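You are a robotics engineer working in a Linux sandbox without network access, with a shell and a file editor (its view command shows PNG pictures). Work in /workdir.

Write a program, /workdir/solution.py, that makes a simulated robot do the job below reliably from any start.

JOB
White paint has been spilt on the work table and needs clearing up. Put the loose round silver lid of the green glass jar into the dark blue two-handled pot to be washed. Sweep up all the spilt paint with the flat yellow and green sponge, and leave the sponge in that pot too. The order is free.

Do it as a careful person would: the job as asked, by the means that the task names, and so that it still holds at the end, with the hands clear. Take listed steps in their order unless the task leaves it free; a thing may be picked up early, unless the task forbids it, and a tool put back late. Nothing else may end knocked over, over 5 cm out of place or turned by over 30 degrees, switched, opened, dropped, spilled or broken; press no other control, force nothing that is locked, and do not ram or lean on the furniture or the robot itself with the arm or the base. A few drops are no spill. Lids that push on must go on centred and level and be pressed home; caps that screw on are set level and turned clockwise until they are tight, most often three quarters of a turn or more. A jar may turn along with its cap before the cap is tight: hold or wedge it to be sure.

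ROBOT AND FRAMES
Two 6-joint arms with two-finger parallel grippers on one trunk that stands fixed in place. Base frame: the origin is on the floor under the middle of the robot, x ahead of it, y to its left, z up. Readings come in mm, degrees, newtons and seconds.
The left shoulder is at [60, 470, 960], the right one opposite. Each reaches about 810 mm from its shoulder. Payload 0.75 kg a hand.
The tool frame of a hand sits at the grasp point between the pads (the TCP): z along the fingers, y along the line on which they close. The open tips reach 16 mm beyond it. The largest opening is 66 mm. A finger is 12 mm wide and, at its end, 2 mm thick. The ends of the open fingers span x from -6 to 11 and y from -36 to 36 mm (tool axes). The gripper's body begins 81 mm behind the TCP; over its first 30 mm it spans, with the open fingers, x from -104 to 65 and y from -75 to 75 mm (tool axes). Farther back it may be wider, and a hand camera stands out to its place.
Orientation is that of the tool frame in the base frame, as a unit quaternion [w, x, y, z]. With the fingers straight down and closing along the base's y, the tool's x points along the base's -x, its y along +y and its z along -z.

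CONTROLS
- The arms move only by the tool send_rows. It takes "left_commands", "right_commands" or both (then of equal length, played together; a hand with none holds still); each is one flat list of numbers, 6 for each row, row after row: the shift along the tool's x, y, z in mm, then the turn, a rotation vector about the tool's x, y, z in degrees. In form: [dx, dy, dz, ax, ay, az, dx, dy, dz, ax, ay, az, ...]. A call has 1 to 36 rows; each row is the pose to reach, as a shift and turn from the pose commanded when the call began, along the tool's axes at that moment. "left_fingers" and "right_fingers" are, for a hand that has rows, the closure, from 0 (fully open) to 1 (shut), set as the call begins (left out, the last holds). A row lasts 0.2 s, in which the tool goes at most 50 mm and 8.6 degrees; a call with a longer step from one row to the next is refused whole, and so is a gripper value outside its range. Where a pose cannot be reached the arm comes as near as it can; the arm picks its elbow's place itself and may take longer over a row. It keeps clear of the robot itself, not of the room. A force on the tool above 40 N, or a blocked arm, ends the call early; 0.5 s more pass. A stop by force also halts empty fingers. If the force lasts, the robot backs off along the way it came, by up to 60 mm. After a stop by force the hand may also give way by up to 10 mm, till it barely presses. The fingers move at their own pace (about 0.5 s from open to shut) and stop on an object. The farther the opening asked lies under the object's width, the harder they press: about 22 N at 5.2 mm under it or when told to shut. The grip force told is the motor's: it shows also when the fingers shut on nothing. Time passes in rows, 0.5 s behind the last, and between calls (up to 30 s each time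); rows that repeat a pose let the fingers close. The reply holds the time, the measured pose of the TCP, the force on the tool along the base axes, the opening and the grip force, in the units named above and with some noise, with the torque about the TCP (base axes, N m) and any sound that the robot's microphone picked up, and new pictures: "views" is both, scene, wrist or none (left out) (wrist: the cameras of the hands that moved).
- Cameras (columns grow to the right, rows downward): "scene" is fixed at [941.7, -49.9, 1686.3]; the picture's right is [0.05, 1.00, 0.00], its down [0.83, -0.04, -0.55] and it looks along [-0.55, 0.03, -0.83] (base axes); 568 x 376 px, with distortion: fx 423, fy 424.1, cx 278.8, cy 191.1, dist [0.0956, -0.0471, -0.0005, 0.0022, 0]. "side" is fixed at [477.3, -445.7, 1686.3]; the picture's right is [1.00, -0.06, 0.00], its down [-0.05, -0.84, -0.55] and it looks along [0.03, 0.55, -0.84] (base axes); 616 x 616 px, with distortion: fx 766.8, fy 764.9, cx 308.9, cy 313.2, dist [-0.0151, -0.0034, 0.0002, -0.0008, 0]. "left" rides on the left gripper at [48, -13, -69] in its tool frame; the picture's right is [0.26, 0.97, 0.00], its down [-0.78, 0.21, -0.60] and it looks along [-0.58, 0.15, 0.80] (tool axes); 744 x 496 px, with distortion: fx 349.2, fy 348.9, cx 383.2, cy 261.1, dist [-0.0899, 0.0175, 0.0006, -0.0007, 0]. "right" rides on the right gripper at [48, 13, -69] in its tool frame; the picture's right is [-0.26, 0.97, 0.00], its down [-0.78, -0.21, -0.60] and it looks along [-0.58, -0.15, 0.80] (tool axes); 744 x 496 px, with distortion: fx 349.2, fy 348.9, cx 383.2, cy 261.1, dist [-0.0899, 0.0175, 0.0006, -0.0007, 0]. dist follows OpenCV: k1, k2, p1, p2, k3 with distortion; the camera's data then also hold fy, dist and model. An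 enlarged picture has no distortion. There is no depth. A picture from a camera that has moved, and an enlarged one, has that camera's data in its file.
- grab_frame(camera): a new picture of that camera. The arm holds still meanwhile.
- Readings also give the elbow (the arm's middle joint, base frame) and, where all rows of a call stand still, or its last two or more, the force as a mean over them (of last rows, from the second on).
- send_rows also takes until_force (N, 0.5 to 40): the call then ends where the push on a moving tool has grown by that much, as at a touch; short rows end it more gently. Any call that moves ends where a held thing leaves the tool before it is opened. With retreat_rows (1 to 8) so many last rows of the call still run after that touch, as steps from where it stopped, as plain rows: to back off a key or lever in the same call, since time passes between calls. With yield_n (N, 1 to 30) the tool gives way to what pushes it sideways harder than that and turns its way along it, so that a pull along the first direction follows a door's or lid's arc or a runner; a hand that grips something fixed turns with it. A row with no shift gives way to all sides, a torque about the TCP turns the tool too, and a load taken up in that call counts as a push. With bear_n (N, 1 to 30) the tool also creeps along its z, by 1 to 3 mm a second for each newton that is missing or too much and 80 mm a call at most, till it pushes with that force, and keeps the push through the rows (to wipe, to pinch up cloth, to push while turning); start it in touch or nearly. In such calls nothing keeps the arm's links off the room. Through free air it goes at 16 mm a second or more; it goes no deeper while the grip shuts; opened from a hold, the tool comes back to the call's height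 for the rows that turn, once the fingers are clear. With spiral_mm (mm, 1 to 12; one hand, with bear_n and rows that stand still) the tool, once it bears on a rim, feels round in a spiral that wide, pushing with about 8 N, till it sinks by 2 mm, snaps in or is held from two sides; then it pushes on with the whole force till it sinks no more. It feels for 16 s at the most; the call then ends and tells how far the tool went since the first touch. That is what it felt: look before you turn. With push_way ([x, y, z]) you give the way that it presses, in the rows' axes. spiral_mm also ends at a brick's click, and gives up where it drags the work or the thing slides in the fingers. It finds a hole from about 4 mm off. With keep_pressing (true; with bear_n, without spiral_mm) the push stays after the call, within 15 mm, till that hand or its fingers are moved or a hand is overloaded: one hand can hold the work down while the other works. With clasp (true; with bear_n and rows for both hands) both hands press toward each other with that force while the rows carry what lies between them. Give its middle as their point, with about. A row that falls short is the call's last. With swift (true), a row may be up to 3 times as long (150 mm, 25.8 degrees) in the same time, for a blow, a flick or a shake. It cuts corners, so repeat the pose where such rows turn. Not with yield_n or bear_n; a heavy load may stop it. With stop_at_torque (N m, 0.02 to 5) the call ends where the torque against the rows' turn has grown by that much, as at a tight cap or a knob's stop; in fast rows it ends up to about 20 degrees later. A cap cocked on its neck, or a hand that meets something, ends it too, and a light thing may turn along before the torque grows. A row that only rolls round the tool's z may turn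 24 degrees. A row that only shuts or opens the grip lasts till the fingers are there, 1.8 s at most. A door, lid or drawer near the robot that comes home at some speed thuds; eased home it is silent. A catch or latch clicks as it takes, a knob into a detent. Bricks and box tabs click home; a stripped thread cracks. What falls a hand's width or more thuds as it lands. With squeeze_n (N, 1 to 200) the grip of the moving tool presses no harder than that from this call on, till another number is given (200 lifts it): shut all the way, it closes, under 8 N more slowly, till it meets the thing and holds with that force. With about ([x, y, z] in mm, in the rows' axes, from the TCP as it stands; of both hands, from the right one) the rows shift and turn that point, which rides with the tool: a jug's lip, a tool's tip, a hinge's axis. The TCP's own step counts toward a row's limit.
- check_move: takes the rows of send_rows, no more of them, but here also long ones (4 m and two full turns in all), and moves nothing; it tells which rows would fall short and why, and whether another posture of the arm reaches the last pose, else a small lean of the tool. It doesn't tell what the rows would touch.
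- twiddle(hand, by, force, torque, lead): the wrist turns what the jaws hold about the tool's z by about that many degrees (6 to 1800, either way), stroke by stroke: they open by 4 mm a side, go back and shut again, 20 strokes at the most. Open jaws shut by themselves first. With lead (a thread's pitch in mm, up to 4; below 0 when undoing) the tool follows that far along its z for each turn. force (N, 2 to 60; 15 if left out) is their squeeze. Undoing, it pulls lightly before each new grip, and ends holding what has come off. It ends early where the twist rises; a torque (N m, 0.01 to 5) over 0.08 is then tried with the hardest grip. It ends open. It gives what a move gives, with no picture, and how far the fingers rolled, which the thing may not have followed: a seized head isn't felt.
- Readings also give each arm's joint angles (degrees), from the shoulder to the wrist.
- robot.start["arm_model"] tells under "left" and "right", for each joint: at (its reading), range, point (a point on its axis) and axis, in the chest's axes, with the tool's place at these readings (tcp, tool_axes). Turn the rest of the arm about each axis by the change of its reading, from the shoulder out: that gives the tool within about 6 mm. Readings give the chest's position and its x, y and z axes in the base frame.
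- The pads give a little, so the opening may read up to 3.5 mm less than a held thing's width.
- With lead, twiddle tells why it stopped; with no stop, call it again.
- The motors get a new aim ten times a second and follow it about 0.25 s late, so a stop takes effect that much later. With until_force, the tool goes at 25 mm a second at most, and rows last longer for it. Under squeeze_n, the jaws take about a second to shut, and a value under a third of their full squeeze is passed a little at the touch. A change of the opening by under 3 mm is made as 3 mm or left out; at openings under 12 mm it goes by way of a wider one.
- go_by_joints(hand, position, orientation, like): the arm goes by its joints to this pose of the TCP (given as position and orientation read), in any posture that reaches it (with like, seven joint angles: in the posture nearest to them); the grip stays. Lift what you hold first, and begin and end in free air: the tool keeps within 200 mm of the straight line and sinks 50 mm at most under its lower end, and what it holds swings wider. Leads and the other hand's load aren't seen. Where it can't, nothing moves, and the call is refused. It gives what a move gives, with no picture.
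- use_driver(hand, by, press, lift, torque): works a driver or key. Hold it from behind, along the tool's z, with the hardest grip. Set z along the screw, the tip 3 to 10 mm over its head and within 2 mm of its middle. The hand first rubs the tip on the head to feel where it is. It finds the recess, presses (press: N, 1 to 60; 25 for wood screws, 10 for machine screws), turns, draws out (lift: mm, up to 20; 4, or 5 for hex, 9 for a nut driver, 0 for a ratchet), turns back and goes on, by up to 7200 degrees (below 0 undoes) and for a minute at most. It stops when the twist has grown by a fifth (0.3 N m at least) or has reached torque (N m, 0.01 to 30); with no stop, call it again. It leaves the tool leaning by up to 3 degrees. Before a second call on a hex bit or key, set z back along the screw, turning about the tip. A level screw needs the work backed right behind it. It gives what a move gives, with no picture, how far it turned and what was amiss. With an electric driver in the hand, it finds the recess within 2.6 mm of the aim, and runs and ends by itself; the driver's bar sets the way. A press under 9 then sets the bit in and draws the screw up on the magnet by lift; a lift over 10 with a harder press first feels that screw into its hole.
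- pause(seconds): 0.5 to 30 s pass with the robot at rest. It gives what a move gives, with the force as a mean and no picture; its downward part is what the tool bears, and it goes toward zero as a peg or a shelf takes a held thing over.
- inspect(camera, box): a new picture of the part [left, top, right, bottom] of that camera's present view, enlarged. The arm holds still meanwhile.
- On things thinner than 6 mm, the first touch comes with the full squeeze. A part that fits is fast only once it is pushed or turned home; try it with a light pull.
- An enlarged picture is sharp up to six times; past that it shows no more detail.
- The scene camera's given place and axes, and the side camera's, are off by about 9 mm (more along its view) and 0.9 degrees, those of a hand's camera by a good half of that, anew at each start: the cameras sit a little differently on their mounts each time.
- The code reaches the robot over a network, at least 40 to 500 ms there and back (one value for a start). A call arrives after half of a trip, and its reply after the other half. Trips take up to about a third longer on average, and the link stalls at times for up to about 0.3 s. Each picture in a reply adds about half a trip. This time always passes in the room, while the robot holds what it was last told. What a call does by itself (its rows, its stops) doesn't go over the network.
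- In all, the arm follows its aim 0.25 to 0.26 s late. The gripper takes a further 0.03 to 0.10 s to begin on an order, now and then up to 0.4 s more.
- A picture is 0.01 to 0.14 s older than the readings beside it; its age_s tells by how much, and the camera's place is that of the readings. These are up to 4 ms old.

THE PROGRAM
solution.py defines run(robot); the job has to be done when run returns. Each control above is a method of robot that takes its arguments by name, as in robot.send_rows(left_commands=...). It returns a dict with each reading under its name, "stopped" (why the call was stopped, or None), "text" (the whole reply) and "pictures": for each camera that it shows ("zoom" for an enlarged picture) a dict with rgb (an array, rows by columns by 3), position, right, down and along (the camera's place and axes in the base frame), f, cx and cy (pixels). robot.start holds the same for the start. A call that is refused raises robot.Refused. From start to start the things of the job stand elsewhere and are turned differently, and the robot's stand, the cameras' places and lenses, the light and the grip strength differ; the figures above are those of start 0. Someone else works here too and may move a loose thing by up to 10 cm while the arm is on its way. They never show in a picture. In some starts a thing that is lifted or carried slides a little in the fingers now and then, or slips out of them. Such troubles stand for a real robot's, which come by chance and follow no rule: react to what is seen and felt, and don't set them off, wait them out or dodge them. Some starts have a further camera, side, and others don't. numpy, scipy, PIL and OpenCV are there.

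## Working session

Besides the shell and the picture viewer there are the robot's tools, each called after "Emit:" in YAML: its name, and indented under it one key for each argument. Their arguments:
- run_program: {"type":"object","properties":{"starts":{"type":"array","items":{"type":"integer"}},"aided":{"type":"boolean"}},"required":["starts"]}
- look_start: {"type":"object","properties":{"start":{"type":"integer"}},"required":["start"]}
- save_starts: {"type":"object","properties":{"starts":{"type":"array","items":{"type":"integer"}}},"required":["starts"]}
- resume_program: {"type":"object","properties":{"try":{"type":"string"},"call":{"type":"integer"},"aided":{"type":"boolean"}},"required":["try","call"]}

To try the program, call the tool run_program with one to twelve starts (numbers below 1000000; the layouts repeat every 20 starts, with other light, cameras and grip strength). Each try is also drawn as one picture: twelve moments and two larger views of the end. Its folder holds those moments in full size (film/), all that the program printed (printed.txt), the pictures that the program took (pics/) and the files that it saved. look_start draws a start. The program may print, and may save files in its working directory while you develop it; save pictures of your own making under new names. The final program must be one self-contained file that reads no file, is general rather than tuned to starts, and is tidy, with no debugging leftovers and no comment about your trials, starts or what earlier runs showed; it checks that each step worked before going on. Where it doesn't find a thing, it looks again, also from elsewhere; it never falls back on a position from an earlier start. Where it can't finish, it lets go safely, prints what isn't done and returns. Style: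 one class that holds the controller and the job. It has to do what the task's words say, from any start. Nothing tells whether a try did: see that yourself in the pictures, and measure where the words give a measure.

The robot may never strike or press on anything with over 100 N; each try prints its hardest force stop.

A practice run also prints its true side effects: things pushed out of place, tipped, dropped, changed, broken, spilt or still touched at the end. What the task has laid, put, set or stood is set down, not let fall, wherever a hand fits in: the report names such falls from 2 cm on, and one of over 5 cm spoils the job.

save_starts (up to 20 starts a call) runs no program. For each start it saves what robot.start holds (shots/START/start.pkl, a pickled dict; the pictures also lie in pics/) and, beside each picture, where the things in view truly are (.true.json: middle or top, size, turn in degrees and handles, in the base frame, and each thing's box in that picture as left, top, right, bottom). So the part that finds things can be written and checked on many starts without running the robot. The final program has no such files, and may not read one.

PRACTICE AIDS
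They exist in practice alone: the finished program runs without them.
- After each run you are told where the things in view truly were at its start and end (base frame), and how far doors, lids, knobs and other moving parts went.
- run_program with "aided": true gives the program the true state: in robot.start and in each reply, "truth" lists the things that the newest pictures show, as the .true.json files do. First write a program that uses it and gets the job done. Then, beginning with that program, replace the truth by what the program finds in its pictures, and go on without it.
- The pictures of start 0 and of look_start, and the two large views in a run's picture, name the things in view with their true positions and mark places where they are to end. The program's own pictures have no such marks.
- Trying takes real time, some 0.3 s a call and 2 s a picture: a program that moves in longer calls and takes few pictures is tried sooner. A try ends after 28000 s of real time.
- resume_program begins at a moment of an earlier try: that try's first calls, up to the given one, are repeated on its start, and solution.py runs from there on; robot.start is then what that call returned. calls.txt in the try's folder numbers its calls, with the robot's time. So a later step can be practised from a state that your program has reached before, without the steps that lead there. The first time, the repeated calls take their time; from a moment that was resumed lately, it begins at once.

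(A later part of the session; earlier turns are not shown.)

```bash
cd /workdir && cat src/a_head.py src/a2_const.py src/b_ctl.py
```

```text
"""Sweeps up the spilt paint with the sponge, then puts sponge and jar lid into the pot.

Lengths are in mm and angles in degrees. A pose is a 4 x 4 matrix in the robot's base frame.
"""
from contextlib import suppress
from functools import partial
from itertools import product
from types import SimpleNamespace

import cv2
import numpy as np
from scipy.ndimage import gaussian_filter1d
from scipy.optimize import differential_evolution, least_squares
from scipy.spatial.transform import Rotation

# The arms.
SHOULDER = {'left': np.array([60., 470, 960]), 'right': np.array([60., -470, 960])}
UPPER_ARM, FOREARM, HAND_LENGTH, ELBOW_BEND = 305.94, 300., 199.75, 11.31
EASY_REACH, FULL_REACH = 572., 586.  # from shoulder to wrist
NEAR_ENOUGH = 648.  # from the left shoulder to the pot's middle, for the fingers to reach its floor
OPEN = 66.
FINGERTIPS = np.array([3., 0, 16])
# Per joint: how far it gives (degrees per N m), and how far its aim must lead it either way.
GIVE = np.array([.2, .385, .22, .8, .35, 0])
LEAD_FORTH = np.array([.1, .85, .33, .08, .15, 0])
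LEAD_BACK = -np.array([.1, 1.45, .42, .08, .15, 0])

# The things.
TABLE, TABLE_FRONT, WORK_BACK = 860., 535., 765.
POT_FLOOR, POT_RIM, POT_INNER, POT_OUTER = TABLE + 5, TABLE + 100, 91., 94.5
HANDLE_REACH, HANDLE_HALF_WIDTH, HANDLE_HEIGHT = 132., 30., TABLE + 88
LID_RADIUS, LID_FLAT, LID_HEIGHT = 29., 27.7, 15.
JAR_RADIUS, JAR_FILL, JAR_TOP = 34., TABLE + 66, TABLE + 108
SPONGE = np.array([47.5, 32.5, 16.])  # half of its length, width and thickness


def shift(x=0., y=0., z=0.):
    pose = np.eye(4)
    pose[:3, 3] = x, y, z
    return pose


def spin(x=0., y=0., z=0.):
    """The turn by a rotation vector."""
    pose = np.eye(4)
    pose[:3, :3] = cv2.Rodrigues(np.radians([x, y, z]))[0]
    return pose


def pointing(heading, tilt, lean=0., roll=0.):
    """A hand that points down, its fingers tilted forward by tilt and sideways by lean."""
    return spin(z=heading) @ spin(y=-tilt) @ spin(x=lean) @ np.diag([-1., 1, -1, 1]) @ spin(z=roll)


def nudged(pose, change):
    """The pose shifted by change[:3] and turned on the spot by change[3:], in base axes."""
    return shift(*(pose[:3, 3] + change[:3])) @ spin(*change[3:]) @ shift(*-pose[:3, 3]) @ pose


def step_between(start, end):
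    """Shift and rotation vector from one pose to another, in the axes of the first."""
    step = np.linalg.solve(start, end)
    return np.r_[step[:3, 3], Rotation.from_matrix(step[:3, :3]).as_rotvec(degrees=True)]


def place(pose, points):
    return points @ pose[:3, :3].T + pose[:3, 3]


def bearing(vector):
    return np.degrees(np.arctan2(vector[1], vector[0]))


def arm_frames(hand, joints):
    """The frames of the six joints, and of the tool after them."""
    waist = shift(*SHOULDER[hand]) @ spin(z=joints[0])
    upper = waist @ spin(y=joints[1] + ELBOW_BEND)
    elbow = upper @ shift(z=UPPER_ARM) @ spin(y=joints[2] - ELBOW_BEND)
    forearm = elbow @ shift(z=FOREARM) @ spin(z=joints[3])
    wrist = forearm @ spin(y=joints[4])
    flange = wrist @ spin(z=joints[5])
    return waist, upper, elbow, forearm, wrist, flange, flange @ shift(z=HAND_LENGTH)


def to_wrist(hand, pose):
    return pose[:3, 3] - HAND_LENGTH * pose[:3, 2] - SHOULDER[hand]


def hoisted(hand, pose, height):
    """The pose swung up round the shoulder by about that height, which takes no more reach."""
    x, y, _ = pose[:3, 3] - SHOULDER[hand]
    swing = spin(*np.degrees(height / (x * x + y * y)) * np.array([y, -x, 0]))
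    return shift(*SHOULDER[hand]) @ swing @ shift(*-SHOULDER[hand]) @ pose


def line_between(start, end, count):
    """That many poses on the straight way, the end included."""
    return [start @ shift(*part[:3]) @ spin(*part[3:])
            for part in np.linspace(0, step_between(start, end), count + 1)[1:]]


def arm_joints(hand, pose):
    """The joint angles for a tool pose, with the elbow up."""
    wrist = to_wrist(hand, pose)
    span = min(np.linalg.norm(wrist), UPPER_ARM + FOREARM - 1e-6)
    slope = np.arctan2(np.hypot(*wrist[:2]), wrist[2])
    excess = UPPER_ARM ** 2 - FOREARM ** 2
    upper = np.degrees(slope - np.arccos((span ** 2 + excess) / (2 * UPPER_ARM * span)))
    fore = np.degrees(slope + np.arccos((span ** 2 - excess) / (2 * FOREARM * span)))
    rest = (spin(z=bearing(wrist)) @ spin(y=fore))[:3, :3].T @ pose[:3, :3]
    return np.array([bearing(wrist), upper - ELBOW_BEND, fore - upper + ELBOW_BEND, bearing(rest[:, 2]),
                     np.degrees(np.arccos(np.clip(rest[2, 2], -1, 1))), bearing(rest[2, :2] * [-1, 1])])


def outside(*excesses):
    """How far points stay from a body, given by how far each lies beyond each of its bounds."""
    return (np.linalg.norm(np.maximum(excesses, 0), axis=0) + np.minimum(np.max(excesses, 0), 0)).min()


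def pot_clearance(pot, points):
    x, y, z = place(np.linalg.inv(pot), points).T
    return min(outside(np.hypot(x, y) - POT_OUTER, z),
               outside(abs(x) - HANDLE_REACH - 4, abs(y) - HANDLE_HALF_WIDTH - 10, abs(z + POT_RIM - HANDLE_HEIGHT) - 5))


def rounded(length, width, radius, z, count=5):
    """Points round a level rectangle with round corners, given by its half sides."""
    points = []
    for quarter, signs in enumerate(((1, 1), (-1, 1), (-1, -1), (1, -1))):
        angles = np.radians(90 * quarter + np.linspace(0, 90, count))
        corner = np.multiply(signs, (length - radius, width - radius))
        points.append(np.c_[corner + radius * np.c_[np.cos(angles), np.sin(angles)], np.full(count, z)])
    return np.vstack(points)


def circle(radius, z=0.):
    return rounded(radius, radius, radius, z, 13)


def wire_frame(*sections):
    """Points along the edges of a body with rectangular sections (z, x0, x1, y0, y1)."""
    rings = [np.array([[x0, y0, z], [x1, y0, z], [x1, y1, z], [x0, y1, z]], float)
             for z, x0, x1, y0, y1 in sections]
    edges = [edge for ring in rings for edge in zip(ring, np.roll(ring, 1, 0))]
    edges += [edge for rings_pair in zip(rings, rings[1:]) for edge in zip(*rings_pair)]
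    return np.vstack([np.linspace(a, b, int(np.linalg.norm(a - b) / 5) + 2) for a, b in edges])


def hand_shape(hand, opening=OPEN):
    """Points on a hand's fingers and body, in its tool frame."""
    finger = FINGER + [0, opening / 2, 0]
    points = np.vstack([finger, finger * [1, -1, 1], LEFT_HAND_BODY])
    return points if hand == 'left' else points * [1, -1, 1]


def finger_edges():
    """Points on the open fingers' outline as their camera sees it, and the outline's directions there."""
    points, directions = [], []
    for side in (1, -1):
        mirror = np.array([1., side, 1])
        for corner, way, length, sense in (((7.6, 35, 16), (.2, .43, -1), 20, -1),
                                           ((7.6, 32.93, 16), (-1, 0, 0), 8, 1),
                                           ((-2.15, 32.93, 16), (-.356, .098, -1), 28, 1)):
            for distance in np.linspace(2, length, 8):
                points.append((corner + distance * np.array(way)) * mirror)
                directions.append(way * mirror * side * sense)
    return np.array(points), np.array(directions)


def project(view, points):
    """The pixels of points given in the camera's own frame."""
    flat = points[..., :2] / np.maximum(points[..., 2:], 1.)
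    x, y = flat[..., 0], flat[..., 1]
    r2 = np.minimum(x * x + y * y, 2.)
    k1, k2, p1, p2, k3 = view.distortion
    gain = 1 + r2 * (k1 + r2 * (k2 + r2 * k3))
    return view.centre + view.focus * np.stack([x * gain + 2 * p1 * x * y + p2 * (r2 + 2 * x * x),
                                                y * gain + p1 * (r2 + 2 * y * y) + 2 * p2 * x * y], -1)


def sample(image, pixels):
    """The image's values at a table of pixels, NaN outside it."""
    return cv2.remap(image, pixels.astype(np.float32), None, cv2.INTER_LINEAR,
                     borderMode=cv2.BORDER_CONSTANT, borderValue=(np.nan,) * 4)


def steepest_fall(image, pixels, normals, reach):
    """Where near each pixel the image falls most steeply along the normal, and how steeply."""
    offsets = np.arange(-reach - 2, reach + 2.01, .5)
    profiles = sample(image, pixels[:, None] + normals[:, None] * offsets[:, None])
    falls = -2 * np.nan_to_num(gaussian_filter1d(profiles, 1.5, axis=1, order=1, mode='nearest'))
    best = np.argmax(falls[:, 3:-3], 1) + 3
    before, peak, after = (falls[np.arange(len(best)), best + k] for k in (-1, 0, 1))
    between = np.clip((before - after) / np.minimum(before - 2 * peak + after, -1e-9), -1, 1)
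    return pixels + normals * (offsets[best] + between / 4)[:, None], peak


def silhouette(points, pixels):
    """Evenly spread points on the outline of a convex body, with outward normals in the picture."""
    starts = cv2.convexHull(pixels.astype(np.float32), returnPoints=False)[:, 0]
    ends = np.roll(starts, -1)
    sides = pixels[ends] - pixels[starts]
    lengths = np.linalg.norm(sides, axis=1)
    passed = np.r_[0, np.cumsum(lengths)]
    marks = (np.arange(120) + .5) / 120 * passed[-1]
    k = np.searchsorted(passed, marks) - 1
    shares = ((marks - passed[k]) / lengths[k])[:, None]
    return (points[starts[k]] * (1 - shares) + points[ends[k]] * shares,
            sides[k][:, ::-1] * [1, -1] / lengths[k, None])


def ramp(values, zero, one):
    return np.clip((values - zero) / (one - zero), 0, 1)


def mean_over(image, stencil):
    """The mean of the known values under a stencil at each place; NaN where most are unknown."""
    kernel = stencil.astype(np.float32) / stencil.sum()
    total, known = (cv2.filter2D(part.astype(np.float32), -1, kernel, borderType=cv2.BORDER_CONSTANT)
                    for part in (np.nan_to_num(image), np.isfinite(image)))
    return total / np.where(known > .45, known, np.nan)


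FINGER = wire_frame((16, -2, 8, 0, 2), (-30, -19, 22, 4, 25), (-50, -27, 28, 6, 28),
                    (-58, -21, 21, 7, 28), (-80, -21, 21, 7, 28))
LEFT_HAND_BODY = np.vstack([  # the rail, the camera and its stalk, the box opposite, the wrist
    wire_frame((-80, -21, 21, -76, 76), (-105, -21, 21, -76, 76)),
    wire_frame((-68, 46, 66, -26, -4), (-90, 46, 66, -26, -4)),
    wire_frame((-84, 21, 46, -16, -2), (-92, 21, 46, -16, -2)),
    wire_frame((-91, -98, -92, -23, 23), (-110, -105, -52, -23, 23), (-135, -72, -24, -23, 23)),
    wire_frame((-105, -24, 24, -21, 21), (-200, -28, 28, -28, 28))])
LID_BODY = np.vstack([circle(LID_RADIUS), circle(LID_RADIUS, -LID_HEIGHT)])
SPONGE_PAD = np.vstack([rounded(47.5, 32.2, 8, 9), rounded(47.5, 32.2, 8, 14.7), rounded(46.2, 30.9, 6.7, 16)])
SPONGE_BODY = np.vstack([SPONGE_PAD, rounded(47.2, 32.6, 9.2, 9), rounded(47.2, 32.6, 9.2, -15)])
HANDLE_PROBES = np.vstack([  # outside the bent rod, on it and inside it
    np.vstack([np.linspace((inward, -22, 0), (inward, 22, 0), 12)]
              + [np.linspace((10, side * (27 - inward), 0), (26, side * (29 - inward), 0), 6) for side in (1, -1)])
    for inward in (-10, 0, 10)])
HANDOVER = shift(595, -50, 1035) @ spin(z=78) @ spin(y=-45)  # a pose of the sponge that suits both arms
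CELL = 2.
GRID = np.dstack(np.mgrid[TABLE_FRONT - 35:WORK_BACK + 50:CELL, -560:560:CELL])
WORK_AREA = (GRID[..., 0] > TABLE_FRONT + 15) & (GRID[..., 0] < WORK_BACK - 15)
STENCIL = np.dstack(np.mgrid[-110:111:CELL, -110:111:CELL])


class PaintCleaner:
    """The arms' controller, the cameras' eyes and the job.

    A step that fails raises RuntimeError with the reason.
    """

    def __init__(self, robot):
        self.robot = robot
        self.reading = robot.start
        # Per hand: what its readings are off by (as for nudged), and its camera in the tool frame.
        self.bias = {hand: np.zeros(6) for hand in SHOULDER}
        self.stated_mount = {
            hand: np.linalg.solve(self.read_pose(hand), self.stated_camera(robot.start['pictures'][hand]))
            for hand in SHOULDER}
        self.mount = dict(self.stated_mount)
        self.finger_pictures = {hand: [] for hand in SHOULDER}
        self.wood_colours = {hand: [] for hand in SHOULDER}
        self.holding = {hand: None for hand in SHOULDER}
        self.pot = None
        self.pot_heading = None
        self.pot_view = None
        self.jar = None
        self.pot_home = None
        self.pot_least_y = np.inf  # the sponge may lie to the right of where the pot has stood
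        self.lid = None  # while it lies on the table
        self.lid_spot = None  # once it lies in the pot, in the pot's frame
        self.paint = None

    # ---- Moving

    def read_pose(self, hand):
        pose = shift(*self.reading[hand + '_position'])
        w, x, y, z = self.reading[hand + '_orientation']
        pose[:3, :3] = Rotation.from_quat([x, y, z, w]).as_matrix()
        return pose

    def pose(self, hand):
        """Where the hand truly is, as far as the pictures have shown."""
        return nudged(self.read_pose(hand), self.bias[hand])

    def reach(self, hand, pose):
        return np.linalg.norm(to_wrist(hand, nudged(pose, -self.bias[hand])))

    def within_reach(self, hand, pose):
        """The pose, drawn in where it would all but straighten the elbow."""
        outward = to_wrist(hand, pose)
        return shift(*outward / np.linalg.norm(outward) * min(0., FULL_REACH + 4 - self.reach(hand, pose))) @ pose

    def strain(self, hand, joints):
        """How far each joint's aim lies from its reading, reckoned from the load on the motors."""
        *frames, _ = arm_frames(hand, joints)
        force = np.array(self.reading[hand + '_wrist_force'])
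        wrist = frames[-1][:3, 3]
        torques = [frame[:3, axis] @ (np.cross(wrist - frame[:3, 3], force) / 1000
                                      + self.reading[hand + '_torque'])
                   for frame, axis in zip(frames, (2, 1, 1, 2, 1, 2))]
        return -GIVE * torques

    def rows_along(self, hand, poses):
        """One row for each of these poses, with each joint's aim leading it through its friction."""
        settled = arm_joints(hand, self.read_pose(hand))
        strain = self.strain(hand, settled)
        commanded = arm_frames(hand, settled + strain)[-1]
        lead = np.clip(strain, LEAD_BACK, LEAD_FORTH)
        track = [settled] + [arm_joints(hand, nudged(pose, -self.bias[hand])) for pose in poses]
        rows = []
        for joints, ahead in zip(track, track[1:] + track[-1:]):
            moving = np.abs(ahead - settled) > .1
            lead = np.where(moving, np.where(ahead > settled, LEAD_FORTH, LEAD_BACK), lead)
            settled = np.where(moving, ahead, settled)
            rows.append(step_between(commanded, arm_frames(hand, joints + lead)[-1]))
        count = int(max(np.linalg.norm(rows[0][:3]) / 45, np.linalg.norm(rows[0][3:]) / 8)) + 1
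        return [*np.linspace(0, rows[0], count + 1)[1:-1], *rows]

    def send(self, hand, rows, closure=None, **options):
        """Plays rows, and tells whether they ran to their end."""
        options[hand + '_commands'] = np.ravel(rows).astype(float).tolist()
        if closure is not None:
            options[hand + '_fingers'] = float(closure)
        self.reading = self.robot.send_rows(**options)
        stopped = self.reading['stopped']
        # A soft load can seem to leave the hand, and a stretched arm reads its own friction as force.
        harmless = stopped and ('left the tool' in stopped or self.reach(hand, self.pose(hand)) > EASY_REACH)
        if stopped and not harmless:
            raise RuntimeError(stopped)
        return not stopped

    def move(self, hand, *goals, pace=22.):
        """Goes through the goals in straight lines, at pace mm a row, and minds what the hand holds."""
        poses = [self.pose(hand)]
        for goal in goals:
            step = step_between(poses[-1], goal)
            count = int(max(np.linalg.norm(step[:3]) / pace, np.linalg.norm(step[3:]) / min(5, pace / 2))) + 1
            poses += line_between(poses[-1], goal, count)
        poses = [self.within_reach(hand, pose) for pose in poses[1:]]
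        for _ in range(len(poses) // 10 + 4):
            batch = poses[:30]
            rows = self.rows_along(hand, batch)
            began = self.pose(hand)
            complete = self.send(hand, rows + rows[-1:] * 2)
            self.check_hold(hand)
            if complete:
                if np.linalg.norm(step_between(self.pose(hand), batch[-1])) > 40:
                    raise RuntimeError(f'the {hand} arm does not get there')
                poses = poses[len(batch):]
            else:
                gaps = [np.linalg.norm(step_between(self.pose(hand), pose)) for pose in [began] + batch]
                poses = poses[min(np.argmin(np.round(np.array(gaps) / pace)), len(poses) - 1):]
            if not poses:
                return
        raise RuntimeError(f'the {hand} arm keeps stopping')

    def lift(self, hand, height, pace=12.):
        self.move(hand, hoisted(hand, self.pose(hand), height), pace=pace)

    def set_fingers(self, hand, opening):
        for _ in range(3):
            if self.send(hand, np.zeros((4, 6)), 1 - opening / OPEN):
                return

    def grips_something(self, hand):
        return self.reading[hand + '_grip_width'] > 3 and self.reading[hand + '_finger_force'] > 1.5

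    def take_on(self, hand, name, body, pose):
        """Notes what the hand now holds, and where in its tool frame."""
        self.holding[hand] = SimpleNamespace(name=name, body=body, pose=pose)

    def load(self, hand, scale=1.):
        """The points of what the hand holds, in its tool frame: a list of one body or of none."""
        thing = self.holding[hand]
        return [place(thing.pose, thing.body * scale)] if thing else []

    def check_hold(self, hand):
        if self.holding[hand] and not self.grips_something(hand):
            thing, self.holding[hand] = self.holding[hand], None
            raise RuntimeError(f'the {thing.name} slipped out of the {hand} hand')

    def let_go(self, hand, opening=OPEN):
        self.holding[hand] = None
        self.set_fingers(hand, opening)
```

```bash
cd /workdir && cat src/c_see.py
```

```text
    # ---- Seeing

    @staticmethod
    def stated_camera(picture):
        camera = shift(*picture['position'])
        axes = np.array([picture['right'], picture['down'], picture['along']]).T
        camera[:3, :3] = Rotation.from_matrix(axes).as_matrix()
        return camera

    def make_view(self, picture, hand=None):
        """A picture with its camera's data and maps (0 to 1) of the colours that the things have."""
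        rgb = cv2.GaussianBlur(picture['rgb'].astype(np.float32), (0, 0), .7)
        view = SimpleNamespace(
            hand=hand, rgb=rgb, anchor=self.read_pose(hand) if hand else self.stated_camera(picture),
            focus=np.array([picture['f'], picture.get('fy', picture['f'])]),
            centre=np.array([picture['cx'], picture['cy']]), distortion=picture.get('dist', np.zeros(5)))
        blind = np.zeros(rgb.shape[:2], np.float32)
        if hand:
            finger = FINGER[FINGER[:, 2] > -60] + [0, self.reading[hand + '_grip_width'] / 2, 0]
            for points in (finger, finger * [1, -1, 1], *self.load(hand, 1.15)):
                hull = cv2.convexHull(project(view, place(np.linalg.inv(self.mount[hand]), points)).astype(np.int32))
                cv2.fillConvexPoly(blind, hull, np.nan)
                cv2.polylines(blind, [hull], True, np.nan, 9)
        red, green, view.blue = np.moveaxis(rgb + 10, 2, 0) + blind
        view.coolness = np.log(view.blue / red)
        view.green = ramp((green - np.maximum(red, view.blue)) / green, -.05, .2)
        view.vivid = ramp((green - view.blue) / green, .3, .55)
        wood_cool, wood_red = self.wood_colour(view, red)
        cool, light = view.coolness - wood_cool, red / wood_red
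        plain = ramp(cool, .75, .55) * ramp(view.green, .75, .35)
        view.white = plain * ramp(cool, .06, .26) * ramp(light, .35, .6)
        view.enamel = plain * ramp(cool, .06, .26) * ramp(light, .3, .9)
        view.silver = plain * ramp(cool, 0, .23) * ramp(light, .2, .35)
        return view

    def uncluttered(self, view, margin):
        """A view's coolness, with NaN at green, yellow and dark things and up to that far round the pot."""
        coolness = np.where((view.green > .5) | (view.vivid > .5) | (view.blue < 45), np.nan, view.coolness)
        if self.pot is not None:
            pot = place(self.pot, np.vstack([circle(POT_OUTER + margin, z) for z in (0, TABLE - POT_RIM)]))
            cv2.fillConvexPoly(coolness, cv2.convexHull(self.pixels(view, pot).astype(np.int32)), np.nan)
        return coolness

    def wood_colour(self, view, red):
        """The table's coolness and red as a camera sees them; for a hand's, over all its pictures so far."""
        colours = self.wood_colours.get(view.hand, [])
        cool, red = (self.from_above(view, image, TABLE) for image in (self.uncluttered(view, 10), red))
        wooden = WORK_AREA & np.isfinite(cool) & (red > 90)
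        if wooden.sum() > 300:
            colours.append((np.percentile(cool[wooden], 25), np.median(red[wooden])))
        return np.median(colours or [(-.38, 235.)], 0)

    def look(self, hand):
        self.send(hand, np.zeros((1, 6)), views='wrist')
        self.check_hold(hand)
        return self.make_view(self.reading['pictures'][hand], hand)

    def fixed_views(self):
        for camera in ('scene', 'side'):
            if camera in self.robot.start['pictures']:
                yield self.make_view(self.robot.grab_frame(camera=camera)['pictures'][camera])

    def camera(self, view, bias=None):
        if not view.hand:
            return view.anchor
        return nudged(view.anchor, self.bias[view.hand] if bias is None else bias) @ self.mount[view.hand]

    def pixels(self, view, points, bias=None):
        return project(view, place(np.linalg.inv(self.camera(view, bias)), points))

    def from_above(self, view, image, height):
        """The image as a map of the work area at that height, with cells as in GRID."""
        return sample(image, self.pixels(view, np.dstack([GRID, np.full(GRID.shape[:2], height)])))

    def calibrate(self, view):
        """Finds how a hand's camera sits on its mount, from the outline of the open fingers."""
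        self.finger_pictures[view.hand].append(view.rgb.mean(2))
        darkness = -np.max(self.finger_pictures[view.hand], 0)
        stated = self.stated_mount[view.hand]
        points, directions = finger_edges()

        def seen(change, points):
            return project(view, place(np.linalg.inv(nudged(stated, change)), points))

        def normals(change):
            along = seen(change, points + .1 * directions) - seen(change, points)
            return along[:, ::-1] * [-1, 1] / np.linalg.norm(along, axis=1)[:, None]

        shifts = np.mgrid[-18:18.1:1.2, -18:18.1:1.2, -20:20.1:2].reshape(3, -1).T
        change = np.zeros(6)
        outlines, across = seen(change, points - shifts[:, None]), 4 * normals(change)
        smooth = cv2.GaussianBlur(np.maximum(darkness, -130), (0, 0), 2)
        contrast = np.nan_to_num(sample(smooth, outlines - across) - sample(smooth, outlines + across))
        change[:3] = shifts[np.argmax(contrast.mean(1))]
        for reach in (8, 4, 2):
            outward = normals(change)
            edges, strength = steepest_fall(darkness, seen(change, points), outward, reach)
            change = least_squares(
                lambda c: np.r_[((seen(c, points) - edges) * outward).sum(1) * (strength > 8) / .4,
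                                c[:3] / 6, c[3:] / .35], change, loss='soft_l1').x
        self.mount[view.hand] = nudged(stated, change)

    def fit(self, view, pose, outlines, doubt, bias_doubt=0., reach=30):
        """Lays a thing's outlines on the edges in a view.

        Each outline is a convex body, a map that is high inside it, and a test for its usable points.
        The doubts say how far the pose and the hand's bias may be off. Returns the pose, the bias and
        the share of the outlines that lies on edges.
        """
        bias = self.bias.get(view.hand, np.zeros(6))
        scale = np.r_[doubt, bias_doubt * np.array([0, 0, 3, 1, 1, 0])]
        free = np.flatnonzero(scale)

        def state(guess):
            change = np.zeros(12)
            change[free] = guess * scale[free]
            return nudged(pose, change[:6]), bias + change[6:]

        def seen(guess, points):
            thing, hand_bias = state(guess)
            return self.pixels(view, place(thing, points), hand_bias)

        def before_lens(body):
            x, y, z = place(np.linalg.solve(self.camera(view), pose), body).T
            return body[z > .55 * np.hypot(x, y)]

        outlines = [(before_lens(body), image, usable) for body, image, usable in outlines]
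        if any(len(body) < 5 for body, _, _ in outlines):
            return pose, bias, 0.
        guess = np.zeros(len(free))
        for width in [reach] + [width for width in (30, 20, 12, 6, 3, 2) if width <= reach]:
            found, sought = [], 0
            for body, image, usable in outlines:
                points, normals = silhouette(body, seen(guess, body))
                edges, strength = steepest_fall(image, seen(guess, points), normals, width)
                wanted = usable(points) if usable else np.ones(len(points), bool)
                in_sight = np.isfinite(sample(image, seen(guess, points)[None])[0])
                sought += max(np.sum(wanted & in_sight), .25 * wanted.sum())
                found.append(np.c_[points, normals, edges][wanted & (strength > .07)])
            points, normals, edges = np.split(np.vstack(found), [3, 5], axis=1)

            def misses(guess):
                return ((seen(guess, points) - edges) * normals).sum(1) / 1.5

            guess = least_squares(lambda g: np.r_[misses(g), g], guess, f_scale=max(1., width / 10),
                                  loss='soft_l1' if width > 20 else 'cauchy').x
        return *state(guess), np.sum(np.abs(misses(guess)) < 1.4) / max(sought, 1)

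    def best_match(self, image, shapes, allowed):
        """The place and number of the shape that best covers a patch of a map, and how well (0 to 1).

        A shape is a function that tells how far points lie outside it.
        """
        best = (None, None, 0.)
        for number, shape in enumerate(shapes):
            distance = shape(STENCIL)
            score = mean_over(image, distance < -4) - mean_over(image, (distance > 4) & (distance < 14))
            score = np.where(allowed, np.nan_to_num(score), 0)
            cell = np.unravel_index(np.argmax(score), score.shape)
            if score[cell] > best[2]:
                best = (GRID[cell], number, score[cell])
        return best

    def spot_disc(self, view, image, radius, height, allowed, least_score=.35):
        """Roughly where a level disc of that map's colour lies, or None."""
        centre, _, score = self.best_match(self.from_above(view, image, height),
                                           [lambda points: np.linalg.norm(points, axis=-1) - radius], allowed)
        return shift(*centre, height) if score > least_score else None

    def from_pot(self):
        return np.linalg.norm(GRID - self.pot[:2, 3], axis=-1)

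    def spot_pot(self, view):
        return self.spot_disc(view, view.white, POT_INNER, POT_RIM, np.abs(GRID[..., 1]) < 300)

    def handle_heading(self, view, pot, default):
        """The way from the pot's near handle, a thin dark rod, to its middle; the default if none shows."""
        headings = range(-110, 50, 2)
        points = np.array([[place(pot @ spin(z=heading), HANDLE_PROBES + (error - HANDLE_REACH, 0, HANDLE_HEIGHT - POT_RIM))
                            for error in range(-8, 9, 2)] for heading in headings])
        brightness = sample(view.blue, self.pixels(view, points.reshape(len(headings), -1, 3)))
        beyond, rod, inside = np.split(np.log(brightness).reshape(points.shape[:3]), 3, axis=2)
        scores = np.nan_to_num(np.clip(np.minimum(beyond, inside) - rod, 0, .5)).mean(2).max(1)
        return headings[np.argmax(scores)] if scores.max() > .2 else default

    def spot_jar(self, view, lid):
        near = np.linalg.norm(GRID - lid[:2, 3], axis=-1) < 220
        return self.spot_disc(view, view.green, JAR_RADIUS - 4, JAR_FILL, near)

    def spot_lid(self, view):
        """Roughly where a disc of the lid's size is cooler in colour than the wood all round it, or None."""
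        height = TABLE + LID_HEIGHT
        coolness = cv2.GaussianBlur(self.from_above(view, self.uncluttered(view, 5), height), (3, 3), 0)
        inner, outer = (np.array([np.roll(coolness, offset, (0, 1))
                                  for offset in np.round(circle(radius / CELL)[::2, :2]).astype(int)])
                        for radius in (LID_FLAT - 10, LID_FLAT + 9))
        steps = ramp(np.fmin.reduce(inner) - outer + 0 * inner, .02, .08)
        score = np.nansum(steps, 0) / np.maximum(np.isfinite(steps).sum(0), .7 * len(steps))
        score *= (self.from_pot() > POT_OUTER + 15) & (GRID[..., 1] > -100) & (GRID[..., 0] < WORK_BACK - 15)
        score = cv2.GaussianBlur(score, (0, 0), 1.5)
        return shift(*GRID.reshape(-1, 2)[np.argmax(score)], height) if score.max() > .65 else None

    def spot_sponge(self, view):
        headings = np.arange(-50, 130, 10)
        shapes = [lambda points, heading=heading: (np.abs(points @ spin(z=heading)[:2, :2]) - SPONGE[:2]).max(-1)
                  for heading in headings]
        centre, number, score = self.best_match(
            self.from_above(view, view.green, TABLE + 2 * SPONGE[2]), shapes,
            (GRID[..., 0] < WORK_BACK) & (GRID[..., 1] < self.pot[1, 3] + 60))
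        return shift(*centre, TABLE + SPONGE[2]) @ spin(z=headings[number]) if score > .45 else None

    def spot_paint(self, view):
        """The cells of GRID that the pool of paint covers, or None."""
        allowed = WORK_AREA & (GRID[..., 1] < self.pot[1, 3] - POT_OUTER)
        coolness = self.from_above(view, view.coolness, TABLE)[allowed]
        wood = np.median(np.r_[coolness[np.isfinite(coolness)], 0])
        paint = view.white * ramp(view.coolness - wood, .03, .15)
        pool = self.spot_disc(view, paint, 32., TABLE, allowed, .45)
        if pool is None:
            return None
        near = np.linalg.norm(GRID - pool[:2, 3], axis=-1) < 60
        return GRID[near & allowed & (self.from_above(view, paint, TABLE) > .5)]

    def fit_pot(self, view, pot, doubt=25., bias_doubt=1., reach=40):
        rim = (circle(POT_INNER + 2), view.enamel, lambda points: np.linalg.norm(points, axis=1) > POT_INNER + 1)
        return self.fit(view, pot, [rim], [doubt, doubt, 0, 0, 0, 0], bias_doubt, reach)

    def fit_lid(self, view, lid, doubt=20., bias_doubt=1., reach=30):
        return self.fit(view, lid, [(circle(LID_FLAT), view.silver, None)], [doubt, doubt, 0, 0, 0, 0],
                        bias_doubt, reach)

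    def fit_sponge(self, view, sponge, doubt=20., bias_doubt=1., reach=30):
        outlines = [(SPONGE_PAD, view.green, None), (SPONGE_BODY, view.vivid, lambda points: points[:, 2] < 9.01)]
        return self.fit(view, sponge, outlines, [doubt, doubt, 0, 0, 0, doubt / 2], bias_doubt, reach)


    def fit_free_end(self, view, sponge):
        """Fits the half of the sponge that stands out of the other hand, starting from its yellow patch."""
        foam = self.pixels(view, place(sponge, SPONGE_BODY[SPONGE_BODY[:, 2] < 9.01]))
        expected = cv2.moments(cv2.convexHull(foam.astype(np.float32)))
        middle = np.array([expected['m10'], expected['m01']]) / expected['m00']
        _, _, stats, centres = cv2.connectedComponentsWithStats((view.vivid > .4).astype(np.uint8))
        weights = stats[1:, cv2.CC_STAT_AREA] * (np.linalg.norm(centres[1:] - middle, axis=1) < 130)
        if weights.max(initial=0) < expected['m00'] / 4:
            return sponge, self.bias[view.hand], 0.
        camera = self.camera(view)
        offset = (centres[1 + np.argmax(weights)] - middle) / view.focus * np.linalg.solve(camera, sponge)[2, 3]
        outlines = [(SPONGE_PAD, view.green, lambda points: points[:, 0] > 0),
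                    (SPONGE_BODY, view.vivid, lambda points: (points[:, 0] > 0) & (points[:, 2] < 9.01))]
        return self.fit(view, shift(*camera[:3, :2] @ offset) @ sponge, outlines, [6, 6, 6, 4, 4, 4], reach=20)

    def within_pot(self, image):
        """A map of the newest view of the pot, with NaN outside the pot's opening."""
        rim = self.pixels(self.pot_view, place(self.pot, circle(POT_INNER - 6)))
        return cv2.fillConvexPoly(np.full_like(image, np.nan), rim.astype(np.int32), 0.) + image

    def lid_in_pot(self):
        """The pose of the lid, which is warmer in colour than the pot's enamel, or None."""
        coolness = self.within_pot(self.pot_view.coolness)
        warm = ramp(np.nanmedian(coolness) - coolness, .02, .08)
        return self.spot_disc(self.pot_view, warm, LID_RADIUS + 2, POT_FLOOR + LID_HEIGHT / 2,
                              self.from_pot() < POT_INNER - 20, .45)

    def sponge_in_pot(self):
        return np.nanmean(ramp(self.within_pot(np.maximum(self.pot_view.vivid, self.pot_view.green)), .4, .6)) > .025

    def paint_in(self, view):
        """A map as in GRID: 1 at the edges of wet paint and at its drops, 0 on bare wood, else NaN."""
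        contrasts = [cv2.GaussianBlur(image, (0, 0), 1) - cv2.GaussianBlur(image, (29, 29), 6)
                     for image in (self.uncluttered(view, 18), np.log(view.blue))]
        contrast = np.minimum(*contrasts)
        self.dbg = contrast
        paint = cv2.dilate((contrast > .06).astype(np.float32), np.ones((5, 5))) + 0 * contrast
        return np.where(WORK_AREA, np.round(self.from_above(view, paint, TABLE)), np.nan)
```

```bash
cd /workdir && cat src/d_plan.py src/e_sponge.py
```

```text
    # ---- Planning

    def shape(self, hand, opening=OPEN):
        """Points on a hand and on what it holds, in its tool frame."""
        return np.vstack([hand_shape(hand, opening), *self.load(hand)])

    def rest_pose(self, hand):
        """Clear of the work, and over the table in case a load slips."""
        side = np.sign(SHOULDER[hand][1])
        return shift(575, 300 * side, JAR_TOP + 85) @ pointing(-20 * side, 35)

    def over_table(self, hand, y, gap):
        """The hand turned as at rest, with the lowest point of its load that far over the table."""
        pose = self.rest_pose(hand)
        return shift(20, y - pose[1, 3], TABLE + gap - place(pose, self.shape(hand))[:, 2].min()) @ pose

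    def clearance(self, points):
        """How far points stay from the pot with its handles, and from the jar; below 0 inside them."""
        room = 1000. if self.pot is None else pot_clearance(self.pot, points)
        if self.jar is None:
            return room
        from_jar = np.linalg.norm(points[:, :2] - self.jar[:2, 3], axis=1)
        return min(room, outside(from_jar - JAR_RADIUS - 10, points[:, 2] - JAR_TOP))

    def stretch(self, hand, poses):
        """A cost for poses that all but straighten the elbow or the wrist."""
        reach = max(self.reach(hand, pose) for pose in poses)
        bend = min(arm_joints(hand, pose)[4] for pose in poses)
        return max(0, reach - EASY_REACH) / 2 + max(0, reach - FULL_REACH) * 5 + max(0, 22 - bend) / 2

    def awkwardness(self, hand, poses, room=12.):
        """How many mm these poses lack in reach, and in room round the open hand."""
        shape = hand_shape(hand)
        points = np.vstack([place(pose, shape) for pose in poses])
        body = points[np.tile(shape[:, 2] < -20, len(poses))]
        return (self.stretch(hand, poses) + max(0, room - self.clearance(points))
                + max(0, TABLE + room - body[:, 2].min()))

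    def vantage(self, hand, target, distance):
        """A pose over the things' tops from which the hand's camera has the target in its clear part."""
        heading = bearing(target - SHOULDER[hand])
        shape = self.shape(hand)

        def pose(way):
            slant, extra = way
            return (shift(*target) @ pointing(heading, slant) @ shift(z=-distance - extra) @ spin(y=16)
                    @ shift(*-self.mount[hand][:3, 3]))

        ways = [way for way in product(range(24, 76, 2), range(0, 300, 20))
                if place(pose(way), shape)[:, 2].min() > JAR_TOP + 5]
        return pose(min(ways, key=lambda way: self.awkwardness(hand, [pose(way)], 25.) + way[1] / 5))

    def travel(self, hand, goal):
        """Goes to a pose in free air, over the pot and the jar where they are in the way."""
        start = self.pose(hand)
        shape = self.shape(hand)
        if self.clearance(place(goal, shape)) < 0:
            raise RuntimeError(f'there is no room for the {hand} hand')
        room = min(25, *(self.clearance(place(pose, shape)) - 1 for pose in (start, goal)))
        for height in range(int(TABLE), int(JAR_TOP) + 200, 20):
            way = [hoisted(hand, pose, max(0, height - pose[2, 3])) for pose in (start, goal)]
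            if all(self.clearance(place(pose, shape)) >= room for pose in line_between(*way, 15)):
                break
        self.move(hand, *way, goal)

    def make_room(self, hand):
        """Sends the other hand away if it is near the pot."""
        [other] = SHOULDER.keys() - {hand}
        if np.linalg.norm(self.pose(other)[:2, 3] - self.pot[:2, 3]) < 200:
            self.travel(other, self.rest_pose(other))

    def back_off(self, hand):
        """Draws a hand out from among the things; an empty one lets go first and ends open."""
        if not self.holding[hand]:
            self.set_fingers(hand, min(OPEN, self.reading[hand + '_grip_width'] + 25))
        if self.pose(hand)[2, 3] < JAR_TOP + 20:
            drawn = self.pose(hand) @ shift(z=-45)
            self.move(hand, drawn, hoisted(hand, drawn, max(0, JAR_TOP + 30 - drawn[2, 3])), pace=10.)
        if not self.holding[hand]:
            self.set_fingers(hand, OPEN)

    def unwind(self, hand):
        """Brings an arm back into its usual posture if its wrist has folded over."""
        *_, twist, bend, _ = self.reading[hand + '_joint angles']
        if bend < 0 or abs(twist) > 100:
            pose = self.rest_pose(hand)
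            self.reading = self.robot.go_by_joints(
                hand=hand, position=pose[:3, 3].tolist(), like=np.insert(arm_joints(hand, pose), 2, 0).tolist(),
                orientation=np.roll(Rotation.from_matrix(pose[:3, :3]).as_quat(), 1).tolist())

    # ---- Finding

    def look_at(self, hand, target, distance):
        self.travel(hand, self.vantage(hand, np.array(target), distance))
        self.bias[hand] = np.r_[0, 0, self.bias[hand][2:]]
        view = self.look(hand)
        if len(self.finger_pictures[hand]) < 3 and self.reading[hand + '_grip_width'] > OPEN - 1:
            self.calibrate(view)
            view = self.make_view(self.reading['pictures'][hand], hand)
        return view

    def settle_on(self, view, rough, fit, **doubts):
        """A thing's exact pose in a view, or None. A good fit also corrects the hand's bias."""
        if rough is None:
            return None
        pose, bias, share = fit(view, rough, **doubts)
        if share < .6 or np.abs(bias[2:]).max() > 12:
            return None
        self.bias[view.hand] = bias
        return pose

    def home_in(self, hand, name, known, fit, spot=None, **doubts):
        """Looks closely at a thing that was found, and puts a small shift down to the hand's readings."""
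        view = self.look(hand)
        seen = self.settle_on(view, spot(view) if spot else known, fit, **doubts)
        if seen is None or np.linalg.norm(seen[:3, 3] - known[:3, 3]) > 28:
            raise RuntimeError(f'the {name} is not where it was')
        offset = known[:3, 3] - seen[:3, 3]
        self.bias[hand] = self.bias[hand] + np.r_[offset, 0, 0, 0]
        return shift(*offset) @ seen

    def views_beside_pot(self, hand):
        """Views of the table on that hand's side of the pot, from one viewpoint after another."""
        side = np.sign(SHOULDER[hand][1])
        for x, y in ((630, 220), (640, 330), (700, 170), (590, 130)):
            yield self.look_at(hand, (x, 30 + side * y, TABLE), 300.)
        yield from self.fixed_views()

    def locate(self, hand, name, spot, fit):
        """Looks for a thing until a close view confirms it."""
        for view in self.views_beside_pot(hand):
            rough = spot(view)
            if rough is None:
                continue
            if hand == 'left':
                self.note_jar(view, rough)
            view = self.look_at(hand, rough[:3, 3], 200.)
            pose = self.settle_on(view, spot(view), fit)
            if pose is not None:
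                return pose
        raise RuntimeError(f'the {name} is not to be seen')

    def note_jar(self, view, lid):
        jar = self.spot_jar(view, lid)
        if jar is not None:
            self.jar = jar

    def pot_guesses(self, hand):
        """Where the pot was last, then where it shows from one viewpoint after another."""
        yield self.pot
        yield from map(self.spot_pot, self.fixed_views())
        for y in (100, -100):
            yield self.spot_pot(self.look_at(hand, (TABLE_FRONT, y, POT_RIM), 320.))

    def find_pot(self):
        """Finds the pot with a free hand's camera, and its handles where they show."""
        hand = 'right' if self.holding['left'] else 'left'
        for rough in (guess for guess in self.pot_guesses(hand) if guess is not None):
            self.pot = shift(*rough[:3, 3]) @ spin(z=self.pot_heading or 0)
            self.make_room(hand)
            for distance in (200., 270.):
                aim = self.pot[:3, 3]
                self.pot_view = self.look_at(hand, aim - (100, 0, 0), distance)
                pot = self.settle_on(self.pot_view, self.spot_pot(self.pot_view), self.fit_pot, bias_doubt=2.)
                if pot is None:
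                    continue
                self.pot_heading = self.handle_heading(self.pot_view, pot, self.pot_heading)
                self.pot = pot @ spin(z=self.pot_heading or 0)
                if np.linalg.norm(pot[:3, 3] - aim) < 45 and self.pot_heading is not None:
                    self.pot_least_y = min(self.pot_least_y, pot[1, 3])
                    return
        raise RuntimeError('the pot with its handles is not to be seen')

    # ---- The sponge and the paint

    def pick_sponge(self):
        """Takes the sponge across its width, which is all but the full opening: one finger goes first."""
        hand = 'right'
        sponge = self.locate(hand, 'sponge', self.spot_sponge, self.fit_sponge)

        def grasp(way, depth, inward=0., lean=0., back=0.):
            """The hand with its first fingertip so deep below the top and so far into the sponge's side."""
            turn, tilt, least_lean = way
            return (sponge @ spin(z=turn) @ shift(-24 - back, inward - SPONGE[1], SPONGE[2] - depth)
                    @ spin(x=max(lean, least_lean)) @ pointing(0, tilt) @ shift(*[0, OPEN / 2, 0] - FINGERTIPS))

        def look_again(doubt):
            return self.home_in(hand, 'sponge', sponge, self.fit_sponge, doubt=doubt, bias_doubt=doubt / 20,
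                                reach=12 if doubt < 10 else 30)

        def poses(way):
            return [grasp(way, 21), grasp(way, -5, -5, 14)]

        ways = list(product((0, 180), range(24, 58, 2), (0, 4, 7)))
        way = min(ways, key=lambda way: self.stretch(hand, poses(way)) + way[1] / 4 + way[2] / 2)
        self.draw_pot_near(needed=np.vstack([place(pose, hand_shape(hand)) for pose in poses(way)]))
        way = min(ways, key=lambda way: self.awkwardness(hand, poses(way), 15.) + way[1] / 4 + way[2] / 2)
        say('way', way, self.awkwardness(hand, poses(way), 15.), [self.clearance(place(pose, hand_shape(hand))) for pose in poses(way)])
        self.travel(hand, grasp(way, -25, -5, 14, 10))
        sponge = look_again(15.)
        self.move(hand, grasp(way, -8, -5, 14), grasp(way, 7, -5, 14), pace=8.)
        sponge = look_again(5.)
        self.move(hand, grasp(way, 7, 3, 14), pace=4.)
        sponge = look_again(5.)
        self.move(hand, *[grasp(way, 7, step / 2, 14 - 3.5 * step) for step in range(1, 5)], pace=8.)
        sponge = look_again(5.)
        self.move(hand, grasp(way, 21), pace=5.)
        sponge = look_again(5.)
        if self.pose(hand)[2, 3] > grasp(way, 13)[2, 3]:
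            raise RuntimeError('the fingers do not get down round the sponge')
        held = np.linalg.solve(self.pose(hand), sponge)
        self.set_fingers(hand, 36.)
        if not self.grips_something(hand):
            raise RuntimeError('the fingers missed the sponge')
        self.take_on(hand, 'sponge', SPONGE_BODY, shift(y=-held[1, 3]) @ held)
        self.lift(hand, 30)

    def sponge_at(self, x, y, gap):
        """The right hand's pose with its sponge level, that far over this place on the table."""
        grip = np.linalg.inv(self.holding['right'].pose)
        return shift(x, y, TABLE + SPONGE[2] + gap) @ spin(z=-5 - bearing(grip[:3, 2])) @ grip

    def find_paint(self):
        for view in self.views_beside_pot('right'):
            paint = self.spot_paint(view)
            if paint is not None:
                return paint
        raise RuntimeError('the paint is not to be seen')

    def wipe(self, paint):
        """Strokes from both sides toward the paint's middle, lane by lane, so that none is pushed outward."""
        (front, right), (back, left) = paint.min(0), paint.max(0)
        lanes = int((back - front) / 85) + 1
        for x in np.linspace(front, back, 2 * lanes + 1)[1::2]:
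            middle = (left + right) / 2
            clear = next((y for y in np.arange(left + 25, right - 60, -5)
                          if self.clearance(place(self.sponge_at(x, y, 0), self.shape('right'))) > 15), None)
            if clear is None:
                raise RuntimeError('the pot stands in the way of the sponge')
            strokes = [(clear, middle - 20), (right - 25, middle + 10), (middle + 25, middle - 10)]
            self.travel('right', self.sponge_at(x, clear, 25))
            self.move('right', *[self.sponge_at(x, min(y, clear), gap) for start, end in strokes
                                 for y, gap in ((start, 20), (start, -8), (end, -8), (end, 20))], pace=12.)

    def paint_left(self, distance):
        """The drops that the left hand's camera finds round the wiped area, with the sponge out of the way."""
        low, high = self.paint.min(0) - (50, 90), self.paint.max(0) + (50, 90)
        self.travel('right', self.over_table('right', low[1] - 80, 20))
        view = self.look_at('left', (*(low + high) / 2, TABLE), distance)
        corners = self.pixels(view, np.array([(x, y, TABLE) for x, y in product(*zip(low, high))]))
        size = view.rgb.shape[1::-1]
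        box = np.clip([corners.min(0), corners.max(0)], 0, size).astype(int).ravel().tolist()
        zoom = self.make_view(self.robot.inspect(camera='left', box=box)['pictures']['zoom'], 'left')
        self.find_pot()
        paint = self.paint_in(zoom)
        wiped = np.all((GRID > self.paint.min(0)) & (GRID < self.paint.max(0)), axis=-1)
        say('paint cover %.2f' % np.isfinite(paint[wiped]).mean(), np.sum(paint == 1))
        if np.isfinite(paint[wiped]).mean() < .7:
            raise RuntimeError('the wiped area is hidden')
        return GRID[(paint == 1) & np.all((GRID > low) & (GRID < high), axis=-1)]

    def hand_over(self):
        """Passes the sponge to the left hand, which reaches deeper into the pot, and which takes it by its faces."""
        held = self.holding['right'].pose
        if held[2, 0] < 0:
            held = held @ spin(z=180)
        self.travel('right', self.rest_pose('right'))
        self.travel('right', HANDOVER @ np.linalg.inv(held))
        sponge = self.pose('right') @ held

        def grasp(back=0.):
            return sponge @ shift(26, 10) @ spin(x=-90) @ pointing(180, 40) @ shift(*-FINGERTIPS) @ shift(z=-back)

        self.travel('left', grasp(80))
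        for back in (40, 0):
            sponge, _, share = self.fit_free_end(self.look('left'), sponge)
            if share < .5:
                raise RuntimeError('the sponge is not clearly seen in the right hand')
            self.move('left', grasp(back + 30), grasp(back), pace=10.)
        taken = np.linalg.solve(self.pose('left'), sponge)
        self.set_fingers('left', 10.)
        if not self.grips_something('left'):
            self.let_go('left')
            self.move('left', grasp(80), pace=10.)
            raise RuntimeError('the left hand missed the sponge')
        self.take_on('left', 'sponge', SPONGE_BODY, shift(y=-taken[1, 3]) @ taken)
        self.let_go('right')
        self.move('right', self.pose('right') @ shift(z=-70), pace=10.)
        self.move('right', self.rest_pose('right'))
```

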